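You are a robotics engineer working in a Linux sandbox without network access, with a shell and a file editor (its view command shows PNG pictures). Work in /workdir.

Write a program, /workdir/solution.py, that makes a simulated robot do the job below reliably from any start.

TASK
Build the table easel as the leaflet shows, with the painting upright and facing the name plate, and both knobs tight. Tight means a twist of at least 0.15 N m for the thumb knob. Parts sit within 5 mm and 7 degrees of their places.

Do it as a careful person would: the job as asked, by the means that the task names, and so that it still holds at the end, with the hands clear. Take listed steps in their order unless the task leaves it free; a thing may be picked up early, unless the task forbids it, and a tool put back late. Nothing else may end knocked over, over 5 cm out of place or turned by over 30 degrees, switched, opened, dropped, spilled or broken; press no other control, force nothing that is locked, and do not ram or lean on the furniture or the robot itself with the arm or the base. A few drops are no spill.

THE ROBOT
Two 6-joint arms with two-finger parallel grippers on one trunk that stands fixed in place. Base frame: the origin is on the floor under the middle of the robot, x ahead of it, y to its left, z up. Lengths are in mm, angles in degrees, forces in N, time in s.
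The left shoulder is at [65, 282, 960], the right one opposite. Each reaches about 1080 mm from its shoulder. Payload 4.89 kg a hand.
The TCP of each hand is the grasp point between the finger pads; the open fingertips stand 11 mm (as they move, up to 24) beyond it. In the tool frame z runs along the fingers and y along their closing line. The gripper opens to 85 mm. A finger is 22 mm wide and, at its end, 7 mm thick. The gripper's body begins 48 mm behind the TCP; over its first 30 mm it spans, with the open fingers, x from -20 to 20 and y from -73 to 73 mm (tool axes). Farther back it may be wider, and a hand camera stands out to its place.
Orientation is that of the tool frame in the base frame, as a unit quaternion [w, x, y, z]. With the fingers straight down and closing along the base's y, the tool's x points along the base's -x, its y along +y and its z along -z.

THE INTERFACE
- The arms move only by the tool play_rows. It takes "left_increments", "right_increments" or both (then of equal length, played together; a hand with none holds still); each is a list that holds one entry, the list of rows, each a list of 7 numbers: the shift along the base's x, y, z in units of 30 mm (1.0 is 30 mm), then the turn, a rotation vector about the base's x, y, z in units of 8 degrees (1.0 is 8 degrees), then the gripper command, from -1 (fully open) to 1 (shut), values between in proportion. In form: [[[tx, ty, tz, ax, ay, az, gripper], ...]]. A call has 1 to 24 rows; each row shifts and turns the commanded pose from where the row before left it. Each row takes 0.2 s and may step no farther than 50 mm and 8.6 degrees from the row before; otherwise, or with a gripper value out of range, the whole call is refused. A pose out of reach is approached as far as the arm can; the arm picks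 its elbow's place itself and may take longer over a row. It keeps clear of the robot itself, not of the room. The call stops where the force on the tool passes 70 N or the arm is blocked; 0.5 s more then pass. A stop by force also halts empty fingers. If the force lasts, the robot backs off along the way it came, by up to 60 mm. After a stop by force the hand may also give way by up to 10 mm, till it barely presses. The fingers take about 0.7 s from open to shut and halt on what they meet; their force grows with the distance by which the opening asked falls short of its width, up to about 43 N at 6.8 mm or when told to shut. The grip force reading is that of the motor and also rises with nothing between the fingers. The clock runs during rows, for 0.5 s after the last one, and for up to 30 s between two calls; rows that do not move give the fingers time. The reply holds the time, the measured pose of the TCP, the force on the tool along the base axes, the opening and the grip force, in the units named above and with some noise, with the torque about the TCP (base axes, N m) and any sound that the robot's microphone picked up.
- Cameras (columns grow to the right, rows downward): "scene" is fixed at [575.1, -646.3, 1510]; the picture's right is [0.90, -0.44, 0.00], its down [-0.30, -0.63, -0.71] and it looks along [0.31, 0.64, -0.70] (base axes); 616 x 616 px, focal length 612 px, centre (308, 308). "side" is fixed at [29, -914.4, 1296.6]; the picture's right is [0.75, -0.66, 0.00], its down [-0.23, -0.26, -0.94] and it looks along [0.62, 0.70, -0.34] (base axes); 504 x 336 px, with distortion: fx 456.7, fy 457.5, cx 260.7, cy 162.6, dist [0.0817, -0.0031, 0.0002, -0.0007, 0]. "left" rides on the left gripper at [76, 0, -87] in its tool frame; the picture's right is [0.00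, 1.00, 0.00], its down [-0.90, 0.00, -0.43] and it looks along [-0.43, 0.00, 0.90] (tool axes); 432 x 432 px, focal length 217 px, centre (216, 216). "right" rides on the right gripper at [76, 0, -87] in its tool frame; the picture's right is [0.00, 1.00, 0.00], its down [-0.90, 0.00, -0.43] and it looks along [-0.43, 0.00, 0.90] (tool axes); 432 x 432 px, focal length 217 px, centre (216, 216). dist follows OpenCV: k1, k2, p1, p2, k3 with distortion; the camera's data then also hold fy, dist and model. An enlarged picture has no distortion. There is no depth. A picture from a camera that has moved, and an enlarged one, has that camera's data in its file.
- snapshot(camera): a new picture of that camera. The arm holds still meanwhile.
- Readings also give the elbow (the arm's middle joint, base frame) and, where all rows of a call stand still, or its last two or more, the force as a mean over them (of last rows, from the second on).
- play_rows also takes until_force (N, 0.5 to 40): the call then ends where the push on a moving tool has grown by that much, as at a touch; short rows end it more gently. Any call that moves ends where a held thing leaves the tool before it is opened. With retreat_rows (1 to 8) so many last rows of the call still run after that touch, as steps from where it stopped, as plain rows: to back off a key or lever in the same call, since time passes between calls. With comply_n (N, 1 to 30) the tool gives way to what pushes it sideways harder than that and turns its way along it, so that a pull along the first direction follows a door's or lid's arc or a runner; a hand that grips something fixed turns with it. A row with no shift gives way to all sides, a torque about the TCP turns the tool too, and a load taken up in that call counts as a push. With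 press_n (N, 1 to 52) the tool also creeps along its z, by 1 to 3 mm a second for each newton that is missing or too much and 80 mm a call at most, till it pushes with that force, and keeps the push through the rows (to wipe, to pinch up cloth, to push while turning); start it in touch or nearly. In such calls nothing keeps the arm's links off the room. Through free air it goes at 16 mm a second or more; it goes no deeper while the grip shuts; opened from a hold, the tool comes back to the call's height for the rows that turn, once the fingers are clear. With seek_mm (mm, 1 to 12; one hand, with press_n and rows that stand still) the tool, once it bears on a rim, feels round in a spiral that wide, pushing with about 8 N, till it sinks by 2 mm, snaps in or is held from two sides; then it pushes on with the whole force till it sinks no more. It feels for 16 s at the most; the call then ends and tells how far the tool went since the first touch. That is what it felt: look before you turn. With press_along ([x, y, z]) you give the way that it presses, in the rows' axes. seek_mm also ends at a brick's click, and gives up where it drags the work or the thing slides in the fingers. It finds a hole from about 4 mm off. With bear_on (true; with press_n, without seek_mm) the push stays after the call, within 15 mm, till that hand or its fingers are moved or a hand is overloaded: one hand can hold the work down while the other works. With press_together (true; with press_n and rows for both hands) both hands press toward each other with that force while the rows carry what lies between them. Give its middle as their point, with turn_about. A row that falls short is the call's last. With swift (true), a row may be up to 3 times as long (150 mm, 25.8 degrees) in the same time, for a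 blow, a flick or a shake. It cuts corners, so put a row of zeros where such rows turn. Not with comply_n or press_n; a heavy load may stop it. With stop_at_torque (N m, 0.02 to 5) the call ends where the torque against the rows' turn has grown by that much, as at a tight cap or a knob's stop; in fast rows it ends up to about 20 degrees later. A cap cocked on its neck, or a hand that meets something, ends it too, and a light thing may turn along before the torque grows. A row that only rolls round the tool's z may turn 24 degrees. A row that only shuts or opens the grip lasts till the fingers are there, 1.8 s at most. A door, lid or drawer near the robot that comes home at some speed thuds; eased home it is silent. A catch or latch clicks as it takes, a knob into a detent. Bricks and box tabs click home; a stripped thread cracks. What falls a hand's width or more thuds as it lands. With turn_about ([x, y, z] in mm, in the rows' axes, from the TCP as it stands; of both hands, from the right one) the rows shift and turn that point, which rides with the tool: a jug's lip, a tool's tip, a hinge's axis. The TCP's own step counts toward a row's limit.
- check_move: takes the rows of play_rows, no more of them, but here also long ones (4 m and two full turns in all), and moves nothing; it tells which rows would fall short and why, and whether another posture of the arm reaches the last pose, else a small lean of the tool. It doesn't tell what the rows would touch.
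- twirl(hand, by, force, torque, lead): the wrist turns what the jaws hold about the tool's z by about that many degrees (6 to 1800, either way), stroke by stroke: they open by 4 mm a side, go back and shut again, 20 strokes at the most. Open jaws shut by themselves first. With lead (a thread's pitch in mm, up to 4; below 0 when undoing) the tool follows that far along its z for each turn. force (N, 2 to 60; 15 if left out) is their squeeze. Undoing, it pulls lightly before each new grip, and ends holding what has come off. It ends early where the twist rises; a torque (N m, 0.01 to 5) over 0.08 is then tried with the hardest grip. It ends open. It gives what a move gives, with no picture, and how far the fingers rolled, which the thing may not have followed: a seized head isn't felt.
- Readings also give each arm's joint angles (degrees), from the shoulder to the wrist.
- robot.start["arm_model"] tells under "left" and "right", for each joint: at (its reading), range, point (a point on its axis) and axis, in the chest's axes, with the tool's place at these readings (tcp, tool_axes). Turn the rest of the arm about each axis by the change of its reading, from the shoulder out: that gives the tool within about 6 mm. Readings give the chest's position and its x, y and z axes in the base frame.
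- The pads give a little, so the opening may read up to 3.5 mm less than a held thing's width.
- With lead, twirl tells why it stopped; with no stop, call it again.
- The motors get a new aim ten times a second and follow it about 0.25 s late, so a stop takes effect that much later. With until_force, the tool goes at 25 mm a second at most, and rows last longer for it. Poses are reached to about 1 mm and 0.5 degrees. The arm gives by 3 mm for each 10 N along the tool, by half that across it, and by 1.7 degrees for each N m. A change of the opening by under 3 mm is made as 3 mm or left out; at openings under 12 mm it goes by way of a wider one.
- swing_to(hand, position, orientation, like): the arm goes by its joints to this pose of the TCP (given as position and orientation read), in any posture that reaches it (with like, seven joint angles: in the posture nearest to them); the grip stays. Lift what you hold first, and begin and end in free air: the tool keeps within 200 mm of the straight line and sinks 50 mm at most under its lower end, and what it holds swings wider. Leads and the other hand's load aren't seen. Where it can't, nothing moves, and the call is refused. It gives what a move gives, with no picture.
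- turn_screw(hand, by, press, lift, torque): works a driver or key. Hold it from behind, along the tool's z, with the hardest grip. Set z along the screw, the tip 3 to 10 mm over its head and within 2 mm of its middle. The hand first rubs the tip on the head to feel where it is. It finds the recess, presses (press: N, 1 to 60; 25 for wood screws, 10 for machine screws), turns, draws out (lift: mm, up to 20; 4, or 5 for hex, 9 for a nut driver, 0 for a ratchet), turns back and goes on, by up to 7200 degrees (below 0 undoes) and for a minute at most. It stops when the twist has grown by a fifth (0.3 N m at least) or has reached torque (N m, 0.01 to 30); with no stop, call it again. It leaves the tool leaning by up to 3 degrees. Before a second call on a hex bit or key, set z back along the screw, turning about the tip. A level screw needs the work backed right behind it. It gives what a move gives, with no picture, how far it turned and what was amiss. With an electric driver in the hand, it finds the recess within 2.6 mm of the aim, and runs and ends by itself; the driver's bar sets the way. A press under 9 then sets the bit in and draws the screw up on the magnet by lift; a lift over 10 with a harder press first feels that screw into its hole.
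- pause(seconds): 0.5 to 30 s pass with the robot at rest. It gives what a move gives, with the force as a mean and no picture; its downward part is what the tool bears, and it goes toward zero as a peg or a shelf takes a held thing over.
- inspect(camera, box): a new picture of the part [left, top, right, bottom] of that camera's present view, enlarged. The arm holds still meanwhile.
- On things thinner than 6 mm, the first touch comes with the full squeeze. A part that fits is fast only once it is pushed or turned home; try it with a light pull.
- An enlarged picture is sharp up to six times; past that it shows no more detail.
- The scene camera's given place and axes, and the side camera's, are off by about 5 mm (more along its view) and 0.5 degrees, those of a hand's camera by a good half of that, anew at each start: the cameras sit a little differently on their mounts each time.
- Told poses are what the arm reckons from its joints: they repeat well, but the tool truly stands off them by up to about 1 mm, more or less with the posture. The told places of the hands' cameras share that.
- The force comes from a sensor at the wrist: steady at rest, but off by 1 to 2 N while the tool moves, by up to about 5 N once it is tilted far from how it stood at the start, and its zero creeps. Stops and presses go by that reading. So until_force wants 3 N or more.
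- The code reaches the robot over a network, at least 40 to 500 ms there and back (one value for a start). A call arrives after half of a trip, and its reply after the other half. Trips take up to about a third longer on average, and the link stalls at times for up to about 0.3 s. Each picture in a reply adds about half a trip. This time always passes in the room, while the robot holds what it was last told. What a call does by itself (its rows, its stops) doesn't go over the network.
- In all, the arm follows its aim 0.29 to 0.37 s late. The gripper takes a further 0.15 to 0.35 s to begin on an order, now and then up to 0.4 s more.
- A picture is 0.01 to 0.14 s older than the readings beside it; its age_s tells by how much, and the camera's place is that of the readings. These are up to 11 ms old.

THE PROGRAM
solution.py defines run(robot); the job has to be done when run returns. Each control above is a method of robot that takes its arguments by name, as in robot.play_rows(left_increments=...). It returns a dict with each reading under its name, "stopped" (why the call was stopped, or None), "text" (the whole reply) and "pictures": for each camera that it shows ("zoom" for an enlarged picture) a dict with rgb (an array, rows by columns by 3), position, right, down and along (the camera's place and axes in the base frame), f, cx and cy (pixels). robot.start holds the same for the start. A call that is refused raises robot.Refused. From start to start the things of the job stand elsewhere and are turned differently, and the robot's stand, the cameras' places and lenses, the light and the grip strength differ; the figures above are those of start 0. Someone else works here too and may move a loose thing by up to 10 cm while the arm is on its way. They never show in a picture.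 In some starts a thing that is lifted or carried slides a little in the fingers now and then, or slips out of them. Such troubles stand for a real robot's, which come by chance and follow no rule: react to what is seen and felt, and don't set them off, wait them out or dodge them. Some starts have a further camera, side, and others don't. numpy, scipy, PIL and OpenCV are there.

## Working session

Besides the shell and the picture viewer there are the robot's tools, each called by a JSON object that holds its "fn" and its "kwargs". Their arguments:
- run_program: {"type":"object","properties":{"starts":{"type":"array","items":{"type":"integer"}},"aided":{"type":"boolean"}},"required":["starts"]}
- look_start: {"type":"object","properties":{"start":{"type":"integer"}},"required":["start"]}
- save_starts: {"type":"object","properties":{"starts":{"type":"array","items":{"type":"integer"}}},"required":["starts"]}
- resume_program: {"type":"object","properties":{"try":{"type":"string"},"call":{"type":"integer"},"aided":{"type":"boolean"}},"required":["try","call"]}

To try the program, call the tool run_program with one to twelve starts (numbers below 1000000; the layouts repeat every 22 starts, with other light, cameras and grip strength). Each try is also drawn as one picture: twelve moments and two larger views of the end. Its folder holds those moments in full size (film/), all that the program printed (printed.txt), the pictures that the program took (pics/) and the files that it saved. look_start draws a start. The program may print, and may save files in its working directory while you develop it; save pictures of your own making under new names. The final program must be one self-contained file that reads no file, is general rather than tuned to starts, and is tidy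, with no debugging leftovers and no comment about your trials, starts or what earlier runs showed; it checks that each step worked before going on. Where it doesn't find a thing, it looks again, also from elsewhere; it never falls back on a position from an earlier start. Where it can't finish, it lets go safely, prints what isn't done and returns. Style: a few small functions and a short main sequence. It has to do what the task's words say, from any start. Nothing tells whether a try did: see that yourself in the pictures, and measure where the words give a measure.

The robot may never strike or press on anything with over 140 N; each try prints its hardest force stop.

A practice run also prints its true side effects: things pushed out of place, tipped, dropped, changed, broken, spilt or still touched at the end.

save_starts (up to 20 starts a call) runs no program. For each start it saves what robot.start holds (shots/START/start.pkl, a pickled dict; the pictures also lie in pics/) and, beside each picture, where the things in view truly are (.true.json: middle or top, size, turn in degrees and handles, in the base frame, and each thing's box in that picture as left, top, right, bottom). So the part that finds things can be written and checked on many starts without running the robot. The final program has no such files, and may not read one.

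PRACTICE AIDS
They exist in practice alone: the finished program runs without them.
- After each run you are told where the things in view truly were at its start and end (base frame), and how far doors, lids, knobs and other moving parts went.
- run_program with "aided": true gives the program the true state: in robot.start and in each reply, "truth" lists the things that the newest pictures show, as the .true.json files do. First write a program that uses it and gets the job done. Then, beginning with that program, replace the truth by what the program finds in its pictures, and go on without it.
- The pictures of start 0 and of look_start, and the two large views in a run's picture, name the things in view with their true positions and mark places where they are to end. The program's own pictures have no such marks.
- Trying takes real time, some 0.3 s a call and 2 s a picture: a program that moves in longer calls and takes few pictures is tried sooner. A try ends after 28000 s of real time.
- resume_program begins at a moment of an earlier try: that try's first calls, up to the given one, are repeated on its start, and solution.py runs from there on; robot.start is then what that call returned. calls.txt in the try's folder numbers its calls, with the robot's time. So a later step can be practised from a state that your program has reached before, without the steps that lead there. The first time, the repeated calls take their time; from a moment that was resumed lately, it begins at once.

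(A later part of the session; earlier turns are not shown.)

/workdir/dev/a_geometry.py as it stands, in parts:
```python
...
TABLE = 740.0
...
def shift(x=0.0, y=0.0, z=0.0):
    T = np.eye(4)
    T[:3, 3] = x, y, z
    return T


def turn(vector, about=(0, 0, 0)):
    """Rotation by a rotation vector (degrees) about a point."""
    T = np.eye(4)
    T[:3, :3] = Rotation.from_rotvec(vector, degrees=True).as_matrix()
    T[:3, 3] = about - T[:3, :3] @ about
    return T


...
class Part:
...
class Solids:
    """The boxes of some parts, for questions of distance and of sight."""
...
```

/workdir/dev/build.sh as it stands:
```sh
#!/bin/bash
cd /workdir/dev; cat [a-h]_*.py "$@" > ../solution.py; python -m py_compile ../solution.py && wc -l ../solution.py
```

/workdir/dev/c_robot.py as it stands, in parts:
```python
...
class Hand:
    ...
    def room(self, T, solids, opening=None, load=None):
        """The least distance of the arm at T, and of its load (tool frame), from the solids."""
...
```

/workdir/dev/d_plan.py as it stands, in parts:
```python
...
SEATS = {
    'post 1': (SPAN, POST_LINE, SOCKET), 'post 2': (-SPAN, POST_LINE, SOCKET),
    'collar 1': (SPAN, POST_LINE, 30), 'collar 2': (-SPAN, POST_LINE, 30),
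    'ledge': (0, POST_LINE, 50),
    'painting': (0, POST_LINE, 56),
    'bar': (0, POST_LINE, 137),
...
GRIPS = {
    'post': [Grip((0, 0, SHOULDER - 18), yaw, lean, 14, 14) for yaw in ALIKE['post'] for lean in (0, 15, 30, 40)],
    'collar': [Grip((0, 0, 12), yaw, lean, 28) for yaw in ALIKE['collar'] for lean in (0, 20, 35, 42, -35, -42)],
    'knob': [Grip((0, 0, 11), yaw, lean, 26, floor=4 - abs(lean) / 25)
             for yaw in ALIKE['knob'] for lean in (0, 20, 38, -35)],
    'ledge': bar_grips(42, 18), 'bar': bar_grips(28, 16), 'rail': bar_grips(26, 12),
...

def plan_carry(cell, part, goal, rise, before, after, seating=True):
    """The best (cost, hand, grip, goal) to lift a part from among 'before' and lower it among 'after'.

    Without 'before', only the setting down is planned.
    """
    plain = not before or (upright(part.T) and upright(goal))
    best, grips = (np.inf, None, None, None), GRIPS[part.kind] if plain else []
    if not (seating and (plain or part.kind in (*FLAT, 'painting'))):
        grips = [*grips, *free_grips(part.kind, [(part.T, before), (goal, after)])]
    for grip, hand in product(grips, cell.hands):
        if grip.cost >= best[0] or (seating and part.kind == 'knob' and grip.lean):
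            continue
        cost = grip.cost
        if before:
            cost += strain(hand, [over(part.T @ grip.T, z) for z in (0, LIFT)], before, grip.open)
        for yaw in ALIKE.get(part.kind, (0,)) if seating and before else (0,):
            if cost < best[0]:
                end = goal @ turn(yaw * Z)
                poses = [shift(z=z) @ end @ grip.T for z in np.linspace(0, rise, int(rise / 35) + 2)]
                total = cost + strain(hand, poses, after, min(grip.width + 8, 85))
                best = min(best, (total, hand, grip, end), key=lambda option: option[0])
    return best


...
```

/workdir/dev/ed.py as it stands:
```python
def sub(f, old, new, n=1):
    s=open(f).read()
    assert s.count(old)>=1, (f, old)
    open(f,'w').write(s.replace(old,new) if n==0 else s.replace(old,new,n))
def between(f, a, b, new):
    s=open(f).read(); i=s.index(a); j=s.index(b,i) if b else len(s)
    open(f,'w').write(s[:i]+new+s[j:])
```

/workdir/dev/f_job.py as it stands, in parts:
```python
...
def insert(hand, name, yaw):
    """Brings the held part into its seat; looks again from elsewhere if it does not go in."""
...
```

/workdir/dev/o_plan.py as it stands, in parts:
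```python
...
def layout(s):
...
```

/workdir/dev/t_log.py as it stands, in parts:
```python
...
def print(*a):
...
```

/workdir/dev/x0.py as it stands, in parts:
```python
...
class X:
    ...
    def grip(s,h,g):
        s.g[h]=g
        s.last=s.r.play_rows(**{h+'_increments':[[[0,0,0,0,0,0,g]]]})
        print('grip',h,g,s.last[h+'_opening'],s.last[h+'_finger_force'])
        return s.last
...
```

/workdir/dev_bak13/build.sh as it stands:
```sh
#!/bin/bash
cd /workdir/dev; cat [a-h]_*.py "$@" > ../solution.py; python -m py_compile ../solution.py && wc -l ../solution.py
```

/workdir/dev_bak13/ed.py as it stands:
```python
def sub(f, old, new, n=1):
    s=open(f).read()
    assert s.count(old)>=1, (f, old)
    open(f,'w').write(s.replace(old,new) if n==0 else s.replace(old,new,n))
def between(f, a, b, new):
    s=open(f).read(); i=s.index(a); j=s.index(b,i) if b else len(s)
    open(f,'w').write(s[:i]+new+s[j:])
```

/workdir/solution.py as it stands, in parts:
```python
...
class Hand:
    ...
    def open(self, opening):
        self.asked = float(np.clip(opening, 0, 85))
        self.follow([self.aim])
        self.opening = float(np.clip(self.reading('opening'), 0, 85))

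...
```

```bash
cd /workdir/dev; python - <<'E'
from ed import sub
sub('d_plan.py',"""        if grip.cost >= best[0] or (seating and part.kind == 'knob' and grip.lean):
            continue
""","""        if grip.cost >= best[0] or (seating and not suits_post(part.kind, grip)):
            continue
""")
sub('d_plan.py',"""def plan_carry(cell, part, goal""",'''def suits_post(kind, grip):
    """Whether a grip lets a part go onto a post: a knob has to be twirled, and the camera must not be over a collar."""
    return not (kind == 'knob' and grip.lean or kind == 'collar' and grip.lean < 0)


def plan_carry(cell, part, goal''')
E
(timeout 280 python o_plan.py 0 6 9 12 > /tmp/p1.txt 2>&1 &) ; timeout 280 python o_plan.py 10 16 18 1 > /tmp/p2.txt 2>&1; sleep 3; cat /tmp/p1.txt /tmp/p2.txt
```

```text
0 8s site [720. 100.] 127 from [882. 116.] 172 ['ledge']
     [ledge carry [695. 127.]/-77 -> [775. 350.]/-90 1s] pos:l0/0 pos:l0/0 col:l35/5 [collar 2 carry [1027.  270.]/158 -> [975. 275.]/180 0s] col:l35/5 led:l0/2 pai:r0/1 bar:l0/0 rai:r0/0 [knob 1 carry [937. -51.]/-64 -> [900. -50.]/-64 0s] kno:r0/5 kno:l0/0 cre:l0/0 pla:l40/6
6 8s site [720. -20.] -83 from [864. -64.] -83 ['ledge']
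     [ledge carry [725.  23.]/76 -> [650. 225.]/90 1s] pos:l0/0 pos:l0/0 col:r35/5 col:r35/13 led:l0/3 pai:r0/3 bar:l0/1 rai:r0/0 kno:r0/0 kno:r0/0 cre:l0/1 pla:r22/2
9 7s site [740. -40.] 126 from [793. -10.] 96 ['ledge']
     [ledge carry [678.  24.]/92 -> [650. 200.]/90 1s] pos:l0/0 pos:l15/2 col:l35/5 col:l35/6 led:r0/2 pai:r0/1 bar:l0/0 rai:r0/1 [knob 1 carry [994.  -7.]/-171 -> [900.  50.]/-171 0s] kno:l0/4 kno:r0/0 cre:l0/0 pla:r15/7
12 12s site [720.   0.] -79 from [826.  41.] -109 ['ledge']
     [ledge carry [695.  70.]/-90 -> [750. 400.]/-30 2s] pos:l0/0 pos:l0/0 col:r35/5 col:l35/5 led:l0/2 pai:r0/1 bar:l0/0 rai:r0/1 kno:r0/0 kno:l0/0 cre:l0/1 pla:r22/2
10 9s site [720. -60.] 175 from [818.  20.] 175 ['ledge']
     [ledge carry [631.  60.]/90 -> [625. 175.]/90 0s] pos:l0/0 pos:l15/2 col:l35/5 col:l35/6 led:r0/2 pai:r0/1 bar:l0/0 rai:r0/1 kno:r0/0 kno:r0/0 cre:l0/0 pla:r22/4
16 9s site [780. -20.] -65 from [ 801. -109.] -95 []
     pos:l15/2 pos:l0/0 [collar 1 carry [902. 112.]/107 -> [900. 100.]/90 0s] col:l35/6 col:l35/7 led:r-30/13 pai:r0/1 bar:l0/0 rai:r0/1 kno:r0/0 kno:r0/1 cre:l0/2 pla:r22/2
18 10s site [780. -20.] -48 from [808.  30.] -3 []
     pos:l15/2 pos:l0/0 col:r42/9 col:r35/6 led:r0/2 pai:r0/1 [bar DRAG [1058.  183.]/81 -> [975. 225.]/90 1s] bar:l30/7 rai:r0/1 kno:r0/1 kno:r0/0 cre:l0/1 pla:r22/2
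1 8s site [720. 140.] 135 from [864. 183.] 180 ['ledge', 'rail']
     [ledge carry [696. 137.]/-88 -> [ 625. -125.]/-90 2s] [rail carry [632. 127.]/92 -> [800. 375.]/90 1s] pos:l0/0 pos:l0/0 [collar 1 carry [956. 352.]/113 -> [950. 375.]/90 0s] col:l35/9 col:l35/5 led:l0/2 pai:r15/4 bar:l0/0 rai:l0/0 kno:l0/0 kno:r0/3 cre:l0/1 pla:l40/6
```

```bash
cd /workdir/dev; grep -n "def gripper" -A28 a_geometry.py c_robot.py | head -60; grep -n "def room" -A16 c_robot.py; cat > /tmp/room.py <<'E'
import sys,os; sys.path.insert(0,'/workdir/dev'); os.chdir('/workdir/dev')
from o_plan import *
cell=layout(0); site=shift(720,100,TABLE)@turn(127*Z)
built=[Part('base',site)]+[Part('post',site@shift(*SEATS[n])) for n in ('post 1','post 2')]
S=Solids(built); hand=cell.hands[0]
for g in GRIPS['collar'][:6]:
    print(g.lean,[round(float(hand.room(shift(z=z)@site@shift(*SEATS['collar 2'])@turn(-127*Z)@g.T,S,36)),1) for z in range(0,190,15)])
E
python /tmp/room.py
```

```text
a_geometry.py:290:def gripper(opening):
a_geometry.py-291-    """Balls (x, y, z, radius) of the gripper in the tool frame."""
a_geometry.py-292-    tip, y = fingertip(opening), opening / 2
a_geometry.py-293-    finger = [(x, y + 3.5, tip - 3.5 - 7 * k, 3.6) for x in (-7.5, 0, 7.5) for k in range(5)]
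a_geometry.py-294-    finger += [(x, y + dy, tip - dz, r) for x in (-6, 6)
a_geometry.py-295-               for dy, dz, r in ((8, 27, 7), (12, 40, 9), (22, 50, 11))]
a_geometry.py-296-    finger += [(x, dy, z, 13) for x in (-7, 7) for dy, z in
a_geometry.py-297-               ((10, -61), (28, -61), (44 + y * 0.38, tip - 66), (48 + y * 0.28, -75), (46 + y * 0.3, -92))]
a_geometry.py-298-    finger += [(x, y + 10 + k * (6 - y), tip - 42 - k * (14 + tip), 9) for x in (-10, 10) for k in (0, 0.3, 0.6)]
a_geometry.py-299-    body = [(0, 0, -85, 27), (0, 0, -112, 39)] + [(0, 0, z, 43) for z in (-140, -170, -200)]
a_geometry.py-300-    body += [(x, dy, z, 13) for dy in (-7, 7) for x, z in ((-45, -102), (-45, -120), (50, -125))]
a_geometry.py-301-    body += [(x, dy, z, 12) for dy in (-9, 9) for x, z in ((80, -97), (73, -107), (87, -109), (80, -118))]
a_geometry.py-302-    return np.r_[finger, np.array(finger) * (1, -1, 1, 1), body]
a_geometry.py-303-
a_geometry.py-304-
a_geometry.py-305-def placed(T, balls):
a_geometry.py-306-    return np.c_[carry(T, balls[:, :3]), balls[:, 3]]
46:    def room(self, T, solids, opening=None, load=None):
47-        """The least distance of the arm at T, and of its load (tool frame), from the solids."""
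48-        balls = self.balls(T, opening)
49-        if balls is None:
50-            return -1e3
51-        if load is not None:
52-            balls = np.r_[balls, np.c_[carry(T, load), np.zeros(len(load))]]
53-        return solids.clearance(balls, TABLE - 4)
54-
55-    def note(self, reply):
56-        self.cell.readings.update(reply)
57-        if self.held:
58-            self.held.T = self.pose() @ self.hold
59-        return reply['stopped']
60-
61-    def play(self, path, options):
62-        """Plays the rows of one call, from the path's first pose on, and tells why they stopped early, if they did."""
0 [-42.2, -41.1, -30.8, -29.1, -15.8, -3.1, 6.7, 8.2, 8.2, 8.5, 15.0, 18.1, 28.5]
20 [-12.8, -8.9, -2.4, 0.7, 3.9, 6.6, 8.1, 8.1, 8.1, 9.7, 15.0, 19.4, 29.8]
35 [4.4, 8.1, 8.1, 8.1, 8.1, 8.1, 8.1, 8.1, 8.2, 9.7, 15.0, 19.5, 30.0]
42 [4.4, 8.1, 8.1, 8.1, 8.1, 8.1, 8.1, 8.1, 8.1, 9.8, 15.1, 19.6, 30.1]
-35 [-1000.0, -1000.0, -1000.0, -1000.0, -1000.0, -1000.0, -1000.0, -1000.0, -1000.0, -1000.0, -1000.0, -1000.0, -1000.0]
-42 [-1000.0, -1000.0, -1000.0, -1000.0, -1000.0, -1000.0, -1000.0, -1000.0, -1000.0, -1000.0, -1000.0, -1000.0, -1000.0]
```

```bash
cd /workdir/dev; (timeout 280 python o_plan.py 2 3 4 5 7 8 > /tmp/p1.txt 2>&1 &) ; timeout 280 python o_plan.py 11 13 14 15 17 19 > /tmp/p2.txt 2>&1; sleep 8; cat /tmp/p1.txt /tmp/p2.txt; ./build.sh; python /tmp/unused.py; awk 'length>120' ../solution.py; diff ../sol_v3.py ../solution.py
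```

```text
11 6s site [740. -80.] 34 from [904.  99.] 124 []
     pos:l15/2 pos:l15/2 col:l35/5 col:l35/5 led:l0/2 pai:r0/2 bar:l0/0 rai:r0/0 kno:r0/0 kno:r0/0 cre:l15/3 pla:r22/3
13 11s site [760.   0.] -61 from [841.  -6.] -91 ['ledge']
     [ledge carry [714.  99.]/71 -> [725. 175.]/30 1s] pos:l15/2 pos:l0/1 col:r35/5 col:l35/5 led:l0/2 pai:r0/1 bar:l0/0 rai:l0/0 kno:r0/4 kno:r0/1 cre:l0/1 pla:r22/2
14 13s site [780.   0.] -76 from [803.   2.] -91 []
     pos:l15/2 pos:l0/0 col:r35/5 col:r35/5 [ledge carry [976. -22.]/97 -> [925. -75.]/90 1s] led:r-15/7 pai:r0/1 bar:l0/1 rai:r0/1 kno:r0/1 kno:r0/6 cre:l0/1 pla:r22/2
15 10s site [720. -40.] -10 from [893. -42.] -10 []
     pos:l15/2 pos:l0/0 col:l35/6 col:l35/5 led:r-15/3 pai:r0/1 bar:l0/0 rai:r0/0 kno:r0/0 kno:r0/0 cre:l0/0 pla:r22/2
17 9s site [700.  40.] -126 from [930.  90.] 174 ['ledge']
     [ledge carry [688.  -4.]/-93 -> [ 925. -250.]/-120 2s] pos:l0/0 pos:l0/0 col:r35/5 col:l35/5 led:r0/4 pai:r0/0 bar:l0/0 rai:r0/0 kno:r0/0 kno:r0/4 cre:l0/1 pla:r22/3
19 11s site [720. -60.] -5 from [857. -40.] -5 ['ledge']
     [ledge carry [675. -53.]/-89 -> [ 800. -275.]/-120 1s] pos:l15/2 pos:l0/1 col:l35/5 col:l35/5 led:r0/2 pai:r0/1 bar:l0/0 rai:r0/0 kno:r0/0 kno:r0/0 cre:l0/1 pla:r22/3
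1963 ../solution.py
undefined set()
807a808,812
> def suits_post(kind, grip):
>     """Whether a grip lets a part go onto a post: a knob has to be twirled, and the camera must not be over a collar."""
>     return not (kind == 'knob' and grip.lean or kind == 'collar' and grip.lean < 0)
> 
> 
818c823
<         if grip.cost >= best[0] or (seating and part.kind == 'knob' and grip.lean):
---
>         if grip.cost >= best[0] or (seating and not suits_post(part.kind, grip)):
```

```bash
sleep 15; cat /tmp/p1.txt; cd /workdir; cp solution.py sol_v4.py; md5sum solution.py; python -c "import ast;ast.parse(open('solution.py').read())"; pgrep -fa o_plan
```

```text
2 8s site [740.  80.] -67 from [846. 145.] -52 ['ledge']
     [ledge carry [686. 170.]/-95 -> [775. 300.]/-150 1s] pos:l15/2 pos:l15/2 col:r35/5 col:l35/5 led:l0/2 pai:r0/1 bar:l0/0 rai:l0/0 [knob 1 carry [987. -85.]/-119 -> [ 925. -150.]/-119 0s] kno:r0/3 kno:r0/4 cre:l15/3 pla:r22/2
3 12s site [700.  40.] -77 from [811.  48.] -77 []
     pos:l0/0 pos:l0/0 col:l35/5 col:l35/5 [ledge carry [1006.   -2.]/100 -> [925.  75.]/90 1s] led:l-15/7 pai:r0/1 bar:l0/0 rai:r0/1 kno:r0/5 kno:r0/0 cre:l0/1 pla:r22/2
4 10s site [700. 100.] 131 from [916. 110.] 101 ['ledge']
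     [ledge carry [751. 100.]/-107 -> [750. 475.]/-90 3s] pos:l0/0 pos:l0/0 col:l35/5 col:l35/6 led:l0/2 pai:r0/1 bar:l0/0 rai:l0/0 [knob 1 carry [ 988. -136.]/-79 -> [ 950. -225.]/-79 0s] kno:r0/4 kno:r0/0 cre:l0/0 pla:l-36/5
5 11s site [760.   0.] -62 from [883.  46.] -62 ['ledge']
     [ledge carry [712. 118.]/-79 -> [700. 250.]/-90 1s] pos:l15/2 pos:l15/2 col:r35/5 col:l35/5 led:l0/3 pai:r0/1 bar:l0/0 rai:l0/0 [knob 1 carry [ 958. -214.]/-26 -> [ 950. -225.]/-26 0s] kno:r0/3 kno:r0/1 cre:l15/2 pla:r22/2
7 10s site [780.  40.] -67 from [907.  80.] -97 ['ledge']
     [ledge carry [766. 158.]/-91 -> [625. 150.]/-90 1s] pos:l15/2 pos:l15/2 col:r35/5 col:r35/5 led:l0/2 pai:r15/3 bar:l0/0 rai:l0/0 kno:r0/1 kno:r0/5 cre:l15/2 pla:r22/2
8 15s site [700. -20.] -114 from [884.  94.] -159 ['ledge']
     [ledge carry [683. -10.]/-95 -> [625. 325.]/-90 2s] pos:l0/0 pos:l0/1 col:l35/5 col:l35/5 led:l0/3 pai:r0/0 bar:l0/1 rai:r0/0 kno:r0/0 kno:r0/0 cre:l0/1 pla:r22/2
23f6c02235051abf1b6a9b2950d47175  solution.py
```

{"fn": "run_program", "kwargs": {"starts": [187,188,189,190,191,192,193,194,195,196,197,198]}}

```text
start 187: the program ran to its end; ended at 439 s after 173 calls; force stops 0; side effects: none; picture: runs/040_start187/film.png
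truly, at the start (base frame, mm): easel base middle [904.0, 98.0, 755.0], turned 124.0 degrees; easel post middle [993.0, 384.0, 839.0], turned -116.0 degrees; collar middle [708.0, 485.0, 750.0], turned 49.0 degrees; easel post middle [945.0, 285.0, 839.0], turned -116.0 degrees; collar middle [836.0, 463.0, 750.0], turned 58.0 degrees; easel ledge middle [694.0, 179.0, 749.0], turned -62.0 degrees; panel painting middle [921.0, -220.0, 791.0], turned -103.0 degrees; clamp bar middle [738.0, 343.0, 748.0], turned 174.0 degrees; top rail middle [740.0, -264.0, 746.0], turned 65.0 degrees; sun crest middle [969.0, 335.0, 787.0], turned -116.0 degrees; stamped name plate middle [853.0, -205.0, 765.0], turned -103.0 degrees; thumb knob middle [711.0, 35.0, 750.0], turned -177.0 degrees; thumb knob middle [652.0, 14.0, 750.0], turned -131.0 degrees
truly, at the end (base frame, mm): easel base middle [841.0, -90.0, 755.0], turned 98.0 degrees; easel post middle [993.0, 384.0, 839.0], turned -116.0 degrees; collar middle [708.0, 485.0, 750.0], turned 49.0 degrees; easel post middle [945.0, 285.0, 839.0], turned -116.0 degrees; collar middle [836.0, 463.0, 750.0], turned 58.0 degrees; easel ledge middle [694.0, 179.0, 749.0], turned -62.0 degrees; panel painting middle [936.0, -277.0, 791.0], turned -81.0 degrees; clamp bar middle [738.0, 343.0, 748.0], turned 174.0 degrees; top rail middle [740.0, -264.0, 746.0], turned 66.0 degrees; sun crest middle [969.0, 335.0, 787.0], turned -116.0 degrees; stamped name plate middle [868.0, -287.0, 765.0], turned -82.0 degrees; thumb knob middle [711.0, 35.0, 750.0], turned -177.0 degrees; thumb knob middle [652.0, 14.0, 750.0], turned -131.0 degrees
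Trying again: the base did not follow the hand.
Trying again: there is no place for the base within reach of both arms.
Trying again: there is no place for the base within reach of both arms.
Trying again: there is no place for the base within reach of both arms.
Trying again: there is no place for the base within reach of both arms.
Trying again: there is no place for the base within reach of both arms.
Trying again: there is no place for the base within reach of both arms.
Trying again: there is no place for the base within reach of both arms.
Not done: post 1, post 2, collar 1, collar 2, ledge, painting, bar, rail, knob 1, knob 2, crest, plate (the same step went wrong eight times).

start 188: the program ran to its end; ended at 1008 s after 373 calls; force stops 0; side effects: none; picture: runs/040_start188/film.png
truly, at the start (base frame, mm): easel base middle [826.0, 41.0, 755.0], turned -109.0 degrees; easel post middle [913.0, 383.0, 839.0], turned -98.0 degrees; collar middle [953.0, -64.0, 750.0], turned 58.0 degrees; easel post middle [898.0, 274.0, 839.0], turned -98.0 degrees; collar middle [683.0, 214.0, 750.0], turned -110.0 degrees; easel ledge middle [695.0, 70.0, 749.0], turned -90.0 degrees; panel painting middle [835.0, -228.0, 791.0], turned -99.0 degrees; clamp bar middle [737.0, 301.0, 748.0], turned -9.0 degrees; top rail middle [651.0, -306.0, 746.0], turned -94.0 degrees; sun crest middle [906.0, 329.0, 787.0], turned -98.0 degrees; stamped name plate middle [765.0, -217.0, 765.0], turned -99.0 degrees; thumb knob middle [617.0, -148.0, 750.0], turned -129.0 degrees; thumb knob middle [636.0, 19.0, 750.0], turned 90.0 degrees; panel block middle [800.0, -223.0, 749.0], turned -99.0 degrees; post block middle [906.0, 329.0, 753.0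], turned -98.0 degrees
truly, at the end (base frame, mm): easel base middle [719.0, 1.0, 755.0], turned -79.0 degrees; easel post middle [709.0, 89.0, 839.0], turned -82.0 degrees; collar middle [709.0, 89.0, 780.0], turned 11.0 degrees; easel post middle [743.0, -85.0, 839.0], turned -81.0 degrees; collar middle [743.0, -84.0, 780.0], turned -169.0 degrees; easel ledge middle [726.0, 2.0, 799.0], turned -79.0 degrees; panel painting middle [726.0, 2.0, 841.0], turned -79.0 degrees; clamp bar middle [726.0, 2.0, 885.0], turned -79.0 degrees; top rail middle [726.0, 2.0, 918.0], turned -79.0 degrees; sun crest middle [726.0, 2.0, 945.0], turned 101.0 degrees; stamped name plate middle [683.0, -6.0, 777.0], turned -79.0 degrees; thumb knob middle [709.0, 89.0, 934.0], turned 145.0 degrees; thumb knob middle [743.0, -85.0, 934.0], turned 131.0 degrees
Trying again: the fingers missed the knob.
The easel is built.

start 189: the program ran to its end; ended at 906 s after 346 calls; force stops 0; side effects: none; picture: runs/040_start189/film.png
truly, at the start (base frame, mm): easel base middle [841.0, -7.0, 755.0], turned -91.0 degrees; easel post middle [966.0, 363.0, 839.0], turned -117.0 degrees; collar middle [693.0, 249.0, 750.0], turned -63.0 degrees; easel post middle [917.0, 264.0, 839.0], turned -117.0 degrees; collar middle [834.0, 147.0, 750.0], turned -14.0 degrees; easel ledge middle [714.0, 99.0, 749.0], turned 71.0 degrees; panel painting middle [846.0, -283.0, 791.0], turned -71.0 degrees; clamp bar middle [744.0, 401.0, 748.0], turned -26.0 degrees; top rail middle [696.0, -189.0, 746.0], turned -95.0 degrees; sun crest middle [942.0, 313.0, 787.0], turned -117.0 degrees; stamped name plate middle [780.0, -306.0, 765.0], turned -71.0 degrees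; thumb knob middle [941.0, -183.0, 750.0], turned 144.0 degrees; thumb knob middle [646.0, -338.0, 750.0], turned -46.0 degrees; panel block middle [813.0, -295.0, 749.0], turned -71.0 degrees
truly, at the end (base frame, mm): easel base middle [761.0, 1.0, 755.0], turned -56.0 degrees; easel post middle [816.0, -68.0, 839.0], turned -148.0 degrees; collar middle [816.0, -69.0, 780.0], turned -56.0 degrees; easel post middle [718.0, 77.0, 839.0], turned -148.0 degrees; collar middle [718.0, 78.0, 780.0], turned -56.0 degrees; easel ledge middle [767.0, 5.0, 799.0], turned -56.0 degrees; panel painting middle [767.0, 5.0, 841.0], turned -56.0 degrees; clamp bar middle [767.0, 5.0, 885.0], turned -56.0 degrees; top rail middle [767.0, 4.0, 918.0], turned -56.0 degrees; sun crest middle [766.0, 3.0, 945.0], turned 124.0 degrees; stamped name plate middle [730.0, -19.0, 777.0], turned -56.0 degrees; thumb knob middle [718.0, 77.0, 934.0], turned 76.0 degrees; thumb knob middle [816.0, -68.0, 934.0], turned -129.0 degrees
Trying again: the base is not where it was.
The easel is built.

start 190: the program ran to its end; ended at 953 s after 328 calls; force stops 0; side effects: none; picture: runs/040_start190/film.png
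truly, at the start (base frame, mm): easel base middle [803.0, 2.0, 755.0], turned -91.0 degrees; easel post middle [903.0, 307.0, 839.0], turned -98.0 degrees; collar middle [655.0, -142.0, 750.0], turned -136.0 degrees; easel post middle [888.0, 198.0, 839.0], turned -98.0 degrees; collar middle [687.0, 32.0, 750.0], turned 180.0 degrees; easel ledge middle [976.0, -22.0, 749.0], turned 97.0 degrees; panel painting middle [863.0, -301.0, 791.0], turned -76.0 degrees; clamp bar middle [744.0, 366.0, 748.0], turned 97.0 degrees; top rail middle [701.0, -383.0, 746.0], turned -77.0 degrees; sun crest middle [896.0, 253.0, 787.0], turned -98.0 degrees; stamped name plate middle [795.0, -318.0, 765.0], turned -76.0 degrees; thumb knob middle [903.0, -474.0, 750.0], turned 130.0 degrees; thumb knob middle [967.0, -357.0, 750.0], turned -14.0 degrees; panel block middle [829.0, -309.0, 749.0], turned -76.0 degrees
truly, at the end (base frame, mm): easel base middle [781.0, -38.0, 755.0], turned -91.0 degrees; easel post middle [790.0, 49.0, 839.0], turned -94.0 degrees; collar middle [785.0, -127.0, 780.0], turned -92.0 degrees; easel post middle [786.0, -126.0, 839.0], turned -94.0 degrees; collar middle [790.0, 49.0, 780.0], turned 178.0 degrees; easel ledge middle [788.0, -39.0, 799.0], turned -91.0 degrees; panel painting middle [788.0, -38.0, 841.0], turned -91.0 degrees; clamp bar middle [788.0, -39.0, 885.0], turned 89.0 degrees; top rail middle [788.0, -38.0, 918.0], turned 89.0 degrees; sun crest middle [789.0, -37.0, 945.0], turned 89.0 degrees; stamped name plate middle [744.0, -37.0, 777.0], turned -91.0 degrees; thumb knob middle [786.0, -126.0, 934.0], turned -166.0 degrees; thumb knob middle [790.0, 49.0, 934.0], turned 37.0 degrees
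The easel is built.

start 191: the program ran to its end; ended at 852 s after 309 calls; force stops 0; side effects: none; picture: runs/040_start191/film.png
truly, at the start (base frame, mm): easel base middle [893.0, -42.0, 755.0], turned -10.0 degrees; easel post middle [880.0, 248.0, 839.0], turned -122.0 degrees; collar middle [863.0, 325.0, 750.0], turned 116.0 degrees; easel post middle [821.0, 155.0, 839.0], turned -122.0 degrees; collar middle [850.0, 78.0, 750.0], turned 48.0 degrees; easel ledge middle [768.0, -158.0, 749.0], turned -179.0 degrees; panel painting middle [882.0, -395.0, 791.0], turned -111.0 degrees; clamp bar middle [679.0, 222.0, 748.0], turned 55.0 degrees; top rail middle [668.0, -389.0, 746.0], turned -91.0 degrees; sun crest middle [851.0, 202.0, 787.0], turned -122.0 degrees; stamped name plate middle [817.0, -370.0, 765.0], turned -111.0 degrees; thumb knob middle [730.0, -394.0, 750.0], turned -36.0 degrees; thumb knob middle [746.0, -246.0, 750.0], turned 150.0 degrees; post block middle [851.0, 202.0, 753.0], turned -122.0 degrees; panel block middle [850.0, -383.0, 749.0], turned -111.0 degrees; leaflet middle [1050.0, -407.0, 873.0], turned -92.0 degrees
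truly, at the end (base frame, mm): easel base middle [720.0, -40.0, 755.0], turned -10.0 degrees; easel post middle [808.0, -49.0, 839.0], turned -101.0 degrees; collar middle [635.0, -17.0, 780.0], turned 169.0 degrees; easel post middle [635.0, -18.0, 839.0], turned -103.0 degrees; collar middle [808.0, -49.0, 780.0], turned -10.0 degrees; easel ledge middle [722.0, -33.0, 799.0], turned 170.0 degrees; panel painting middle [722.0, -33.0, 841.0], turned -11.0 degrees; clamp bar middle [722.0, -33.0, 885.0], turned -10.0 degrees; top rail middle [721.0, -34.0, 918.0], turned -10.0 degrees; sun crest middle [721.0, -34.0, 945.0], turned 170.0 degrees; stamped name plate middle [713.0, -77.0, 777.0], turned -11.0 degrees; thumb knob middle [635.0, -18.0, 934.0], turned -94.0 degrees; thumb knob middle [808.0, -49.0, 934.0], turned 115.0 degrees
The easel is built.

start 192: the program ran to its end; ended at 881 s after 324 calls; force stops 0; side effects: none; picture: runs/040_start192/film.png
truly, at the start (base frame, mm): easel base middle [801.0, -108.0, 755.0], turned -95.0 degrees; easel post middle [844.0, 287.0, 839.0], turned -87.0 degrees; collar middle [902.0, 112.0, 750.0], turned 107.0 degrees; easel post middle [849.0, 177.0, 839.0], turned -87.0 degrees; collar middle [928.0, 203.0, 750.0], turned -9.0 degrees; easel ledge middle [948.0, -118.0, 749.0], turned 94.0 degrees; panel painting middle [844.0, -332.0, 791.0], turned -76.0 degrees; clamp bar middle [681.0, 190.0, 748.0], turned -146.0 degrees; top rail middle [670.0, -142.0, 746.0], turned -105.0 degrees; sun crest middle [847.0, 232.0, 787.0], turned -87.0 degrees; stamped name plate middle [776.0, -349.0, 765.0], turned -76.0 degrees; thumb knob middle [869.0, -549.0, 750.0], turned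 -107.0 degrees; thumb knob middle [926.0, -297.0, 750.0], turned -119.0 degrees; panel block middle [810.0, -340.0, 749.0], turned -76.0 degrees; post block middle [847.0, 232.0, 753.0], turned -87.0 degrees
truly, at the end (base frame, mm): easel base middle [780.0, -20.0, 755.0], turned -66.0 degrees; easel post middle [751.0, 63.0, 839.0], turned -69.0 degrees; collar middle [822.0, -98.0, 780.0], turned -157.0 degrees; easel post middle [823.0, -98.0, 839.0], turned -158.0 degrees; collar middle [751.0, 63.0, 780.0], turned 114.0 degrees; easel ledge middle [787.0, -18.0, 799.0], turned 114.0 degrees; panel painting middle [786.0, -17.0, 841.0], turned -66.0 degrees; clamp bar middle [787.0, -18.0, 885.0], turned 114.0 degrees; top rail middle [787.0, -17.0, 918.0], turned 115.0 degrees; sun crest middle [786.0, -17.0, 945.0], turned -65.0 degrees; stamped name plate middle [747.0, -35.0, 777.0], turned -66.0 degrees; thumb knob middle [751.0, 63.0, 934.0], turned -1.0 degrees; thumb knob middle [823.0, -98.0, 934.0], turned 148.0 degrees
The easel is built.

start 193: the program ran to its end; ended at 883 s after 320 calls; force stops 0; side effects: none; picture: runs/040_start193/film.png
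truly, at the start (base frame, mm): easel base middle [930.0, 90.0, 755.0], turned 174.0 degrees; easel post middle [904.0, 362.0, 839.0], turned -89.0 degrees; collar middle [875.0, -12.0, 750.0], turned 117.0 degrees; easel post middle [906.0, 252.0, 839.0], turned -89.0 degrees; collar middle [652.0, 183.0, 750.0], turned -92.0 degrees; easel ledge middle [688.0, -4.0, 749.0], turned -93.0 degrees; panel painting middle [871.0, -194.0, 791.0], turned -125.0 degrees; clamp bar middle [720.0, 321.0, 748.0], turned -132.0 degrees; top rail middle [687.0, -305.0, 746.0], turned 81.0 degrees; sun crest middle [905.0, 307.0, 787.0], turned -89.0 degrees; stamped name plate middle [814.0, -154.0, 765.0], turned -125.0 degrees; thumb knob middle [803.0, -34.0, 750.0], turned -143.0 degrees; thumb knob middle [802.0, -386.0, 750.0], turned 57.0 degrees; panel block middle [843.0, -174.0, 749.0], turned -125.0 degrees; post block middle [905.0, 307.0, 753.0], turned -89.0 degrees
truly, at the end (base frame, mm): easel base middle [701.0, 39.0, 755.0], turned -127.0 degrees; easel post middle [759.0, 106.0, 839.0], turned -129.0 degrees; collar middle [759.0, 106.0, 780.0], turned 53.0 degrees; easel post middle [654.0, -36.0, 839.0], turned -128.0 degrees; collar middle [654.0, -35.0, 780.0], turned -127.0 degrees; easel ledge middle [707.0, 35.0, 799.0], turned -127.0 degrees; panel painting middle [707.0, 35.0, 841.0], turned -127.0 degrees; clamp bar middle [707.0, 35.0, 885.0], turned -127.0 degrees; top rail middle [706.0, 34.0, 918.0], turned 54.0 degrees; sun crest middle [707.0, 33.0, 945.0], turned -126.0 degrees; stamped name plate middle [671.0, 61.0, 777.0], turned -126.0 degrees; thumb knob middle [654.0, -36.0, 934.0], turned -149.0 degrees; thumb knob middle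 [759.0, 106.0, 934.0], turned 75.0 degrees
The easel is built.

start 194: the program ran to its end; ended at 820 s after 319 calls; force stops 0; side effects: none; picture: runs/040_start194/film.png
truly, at the start (base frame, mm): easel base middle [808.0, 30.0, 755.0], turned -3.0 degrees; easel post middle [801.0, 268.0, 839.0], turned -95.0 degrees; collar middle [721.0, 350.0, 750.0], turned 96.0 degrees; easel post middle [792.0, 158.0, 839.0], turned -95.0 degrees; collar middle [904.0, 131.0, 750.0], turned -24.0 degrees; easel ledge middle [625.0, -27.0, 749.0], turned -90.0 degrees; panel painting middle [907.0, -234.0, 791.0], turned -68.0 degrees; clamp bar middle [1058.0, 183.0, 748.0], turned 81.0 degrees; top rail middle [626.0, -311.0, 746.0], turned -98.0 degrees; sun crest middle [797.0, 213.0, 787.0], turned -95.0 degrees; stamped name plate middle [842.0, -260.0, 765.0], turned -68.0 degrees; thumb knob middle [740.0, -177.0, 750.0], turned -53.0 degrees; thumb knob middle [733.0, -354.0, 750.0], turned 74.0 degrees; post block middle [797.0, 213.0, 753.0], turned -95.0 degrees; panel block middle [875.0, -247.0, 749.0], turned -68.0 degrees
truly, at the end (base frame, mm): easel base middle [781.0, -19.0, 755.0], turned -46.0 degrees; easel post middle [847.0, -77.0, 839.0], turned -138.0 degrees; collar middle [847.0, -78.0, 780.0], turned 133.0 degrees; easel post middle [726.0, 50.0, 839.0], turned -139.0 degrees; collar middle [726.0, 50.0, 780.0], turned -46.0 degrees; easel ledge middle [786.0, -14.0, 799.0], turned 134.0 degrees; panel painting middle [786.0, -14.0, 841.0], turned -46.0 degrees; clamp bar middle [786.0, -14.0, 885.0], turned 134.0 degrees; top rail middle [786.0, -14.0, 918.0], turned 134.0 degrees; sun crest middle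 [786.0, -13.0, 945.0], turned -46.0 degrees; stamped name plate middle [754.0, -44.0, 777.0], turned -47.0 degrees; thumb knob middle [847.0, -77.0, 934.0], turned -120.0 degrees; thumb knob middle [726.0, 50.0, 934.0], turned -9.0 degrees
The easel is built.

start 195: the program ran to its end; ended at 1018 s after 361 calls; force stops 0; side effects: none; picture: runs/040_start195/film.png
truly, at the start (base frame, mm): easel base middle [857.0, -40.0, 755.0], turned -5.0 degrees; easel post middle [908.0, 278.0, 839.0], turned -96.0 degrees; collar middle [757.0, 232.0, 750.0], turned -120.0 degrees; easel post middle [896.0, 169.0, 839.0], turned -96.0 degrees; collar middle [822.0, 249.0, 750.0], turned 72.0 degrees; easel ledge middle [675.0, -53.0, 749.0], turned -89.0 degrees; panel painting middle [937.0, -348.0, 791.0], turned -106.0 degrees; clamp bar middle [662.0, 186.0, 748.0], turned 115.0 degrees; top rail middle [662.0, -355.0, 746.0], turned -108.0 degrees; sun crest middle [902.0, 224.0, 787.0], turned -96.0 degrees; stamped name plate middle [870.0, -329.0, 765.0], turned -106.0 degrees; thumb knob middle [871.0, -555.0, 750.0], turned 173.0 degrees; thumb knob middle [779.0, -180.0, 750.0], turned -66.0 degrees; panel block middle [903.0, -339.0, 749.0], turned -106.0 degrees; post block middle [902.0, 224.0, 753.0], turned -96.0 degrees
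truly, at the end (base frame, mm): easel base middle [782.0, -17.0, 755.0], turned -64.0 degrees; easel post middle [749.0, 64.0, 839.0], turned -66.0 degrees; collar middle [749.0, 65.0, 780.0], turned -154.0 degrees; easel post middle [827.0, -93.0, 839.0], turned -156.0 degrees; collar middle [827.0, -93.0, 780.0], turned 116.0 degrees; easel ledge middle [788.0, -14.0, 799.0], turned 116.0 degrees; panel painting middle [788.0, -14.0, 841.0], turned -64.0 degrees; clamp bar middle [788.0, -14.0, 885.0], turned 116.0 degrees; top rail middle [788.0, -14.0, 918.0], turned 117.0 degrees; sun crest middle [788.0, -14.0, 945.0], turned 117.0 degrees; stamped name plate middle [749.0, -33.0, 777.0], turned -63.0 degrees; thumb knob middle [749.0, 64.0, 934.0], turned 103.0 degrees; thumb knob middle [827.0, -93.0, 934.0], turned 154.0 degrees
Trying again: the ledge is not where it was.
The easel is built.

start 196: the program ran to its end; ended at 1986 s after 421 calls; force stops 0; side effects: none; picture: runs/040_start196/film.png
truly, at the start (base frame, mm): easel base middle [878.0, 10.0, 755.0], turned 91.0 degrees; easel post middle [874.0, 334.0, 839.0], turned -76.0 degrees; collar middle [1016.0, 82.0, 750.0], turned 155.0 degrees; easel post middle [900.0, 227.0, 839.0], turned -76.0 degrees; collar middle [619.0, 158.0, 750.0], turned 45.0 degrees; easel ledge middle [744.0, 26.0, 749.0], turned -83.0 degrees; panel painting middle [829.0, -260.0, 791.0], turned -62.0 degrees; clamp bar middle [761.0, 378.0, 748.0], turned 73.0 degrees; top rail middle [700.0, -504.0, 746.0], turned 65.0 degrees; sun crest middle [887.0, 281.0, 787.0], turned -76.0 degrees; stamped name plate middle [767.0, -292.0, 765.0], turned -62.0 degrees; thumb knob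 middle [868.0, -465.0, 750.0], turned -32.0 degrees; thumb knob middle [656.0, -214.0, 750.0], turned 119.0 degrees; panel block middle [798.0, -276.0, 749.0], turned -62.0 degrees
truly, at the end (base frame, mm): easel base middle [721.0, -20.0, 755.0], turned 96.0 degrees; easel post middle [798.0, 47.0, 833.0], turned -81.0 degrees; collar middle [1016.0, 82.0, 750.0], turned 155.0 degrees; easel post middle [705.0, 67.0, 839.0], turned -84.0 degrees; collar middle [619.0, 158.0, 750.0], turned 45.0 degrees; easel ledge middle [650.0, 325.0, 749.0], turned -90.0 degrees; panel painting middle [829.0, -260.0, 791.0], turned -62.0 degrees; clamp bar middle [761.0, 378.0, 748.0], turned 73.0 degrees; top rail middle [700.0, -504.0, 746.0], turned 65.0 degrees; sun crest middle [887.0, 281.0, 787.0], turned -76.0 degrees; stamped name plate middle [767.0, -292.0, 765.0], turned -62.0 degrees; thumb knob middle [868.0, -465.0, 750.0], turned -32.0 degrees; thumb knob middle [656.0, -214.0, 750.0], turned 119.0 degrees
Trying again: the base is not where it was.
Trying again: the post slipped in the fingers.
Not done: post 2, collar 1, collar 2, ledge, painting, bar, rail, knob 1, knob 2, crest, plate (the post 2 is lost).

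start 197: the program ran to its end; ended at 1145 s after 423 calls; force stops 0; side effects: none; picture: runs/040_start197/film.png
truly, at the start (base frame, mm): easel base middle [871.0, 82.0, 755.0], turned -120.0 degrees; easel post middle [893.0, 381.0, 839.0], turned -96.0 degrees; collar middle [780.0, 308.0, 750.0], turned -154.0 degrees; easel post middle [881.0, 272.0, 839.0], turned -96.0 degrees; collar middle [797.0, 240.0, 750.0], turned 176.0 degrees; easel ledge middle [619.0, 152.0, 749.0], turned 94.0 degrees; panel painting middle [834.0, -221.0, 791.0], turned -96.0 degrees; clamp bar middle [700.0, 243.0, 748.0], turned -99.0 degrees; top rail middle [668.0, -254.0, 746.0], turned 101.0 degrees; sun crest middle [887.0, 327.0, 787.0], turned -96.0 degrees; stamped name plate middle [764.0, -214.0, 765.0], turned -96.0 degrees; thumb knob middle [714.0, -72.0, 750.0], turned 94.0 degrees; thumb knob middle [822.0, -87.0, 750.0], turned -18.0 degrees; panel block middle [799.0, -217.0, 749.0], turned -96.0 degrees; post block middle [887.0, 327.0, 753.0], turned -96.0 degrees
truly, at the end (base frame, mm): easel base middle [720.0, -38.0, 755.0], turned -173.0 degrees; easel post middle [634.0, -56.0, 839.0], turned -85.0 degrees; collar middle [634.0, -55.0, 780.0], turned -173.0 degrees; easel post middle [808.0, -34.0, 839.0], turned -85.0 degrees; collar middle [808.0, -33.0, 780.0], turned 97.0 degrees; easel ledge middle [721.0, -44.0, 799.0], turned 7.0 degrees; panel painting middle [721.0, -44.0, 841.0], turned -173.0 degrees; clamp bar middle [721.0, -44.0, 885.0], turned -173.0 degrees; top rail middle [721.0, -44.0, 918.0], turned -173.0 degrees; sun crest middle [722.0, -44.0, 945.0], turned -173.0 degrees; stamped name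 plate middle [716.0, -1.0, 777.0], turned -173.0 degrees; thumb knob middle [634.0, -56.0, 934.0], turned 76.0 degrees; thumb knob middle [808.0, -34.0, 934.0], turned -40.0 degrees
Trying again: the base is not where it was.
The easel is built.

start 198: the program ran to its end; ended at 1601 s after 380 calls; force stops 0; side effects: none; picture: runs/040_start198/film.png
truly, at the start (base frame, mm): easel base middle [882.0, 116.0, 755.0], turned 172.0 degrees; easel post middle [880.0, 378.0, 839.0], turned -78.0 degrees; collar middle [870.0, 474.0, 750.0], turned -88.0 degrees; easel post middle [903.0, 271.0, 839.0], turned -78.0 degrees; collar middle [1027.0, 270.0, 750.0], turned 158.0 degrees; easel ledge middle [695.0, 127.0, 749.0], turned -77.0 degrees; panel painting middle [789.0, -150.0, 791.0], turned -114.0 degrees; clamp bar middle [676.0, 407.0, 748.0], turned 75.0 degrees; top rail middle [805.0, -345.0, 746.0], turned 9.0 degrees; sun crest middle [892.0, 325.0, 787.0], turned -78.0 degrees; stamped name plate middle [725.0, -122.0, 765.0], turned -114.0 degrees; thumb knob middle [937.0, -51.0, 750.0], turned -79.0 degrees; thumb knob middle [633.0, -197.0, 750.0], turned -1.0 degrees; panel block middle [757.0, -136.0, 749.0], turned -114.0 degrees; post block middle [892.0, 325.0, 753.0], turned -78.0 degrees
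truly, at the end (base frame, mm): easel base middle [719.0, 100.0, 755.0], turned 127.0 degrees; easel post middle [661.0, 167.0, 839.0], turned -143.0 degrees; collar middle [870.0, 474.0, 750.0], turned -88.0 degrees; easel post middle [875.0, 191.0, 833.0], turned -99.0 degrees; collar middle [1027.0, 270.0, 750.0], turned 158.0 degrees; easel ledge middle [774.0, 350.0, 749.0], turned -90.0 degrees; panel painting middle [789.0, -150.0, 791.0], turned -114.0 degrees; clamp bar middle [676.0, 407.0, 748.0], turned 75.0 degrees; top rail middle [805.0, -345.0, 746.0], turned 9.0 degrees; sun crest middle [892.0, 325.0, 787.0], turned -78.0 degrees; stamped name plate middle [725.0, -122.0, 765.0], turned -114.0 degrees; thumb knob middle [937.0, -51.0, 750.0], turned -79.0 degrees; thumb knob middle [633.0, -197.0, 750.0], turned -1.0 degrees
Trying again: the post slipped in the fingers.
Not done: post 2, collar 1, collar 2, ledge, painting, bar, rail, knob 1, knob 2, crest, plate (the post 2 is lost).
```

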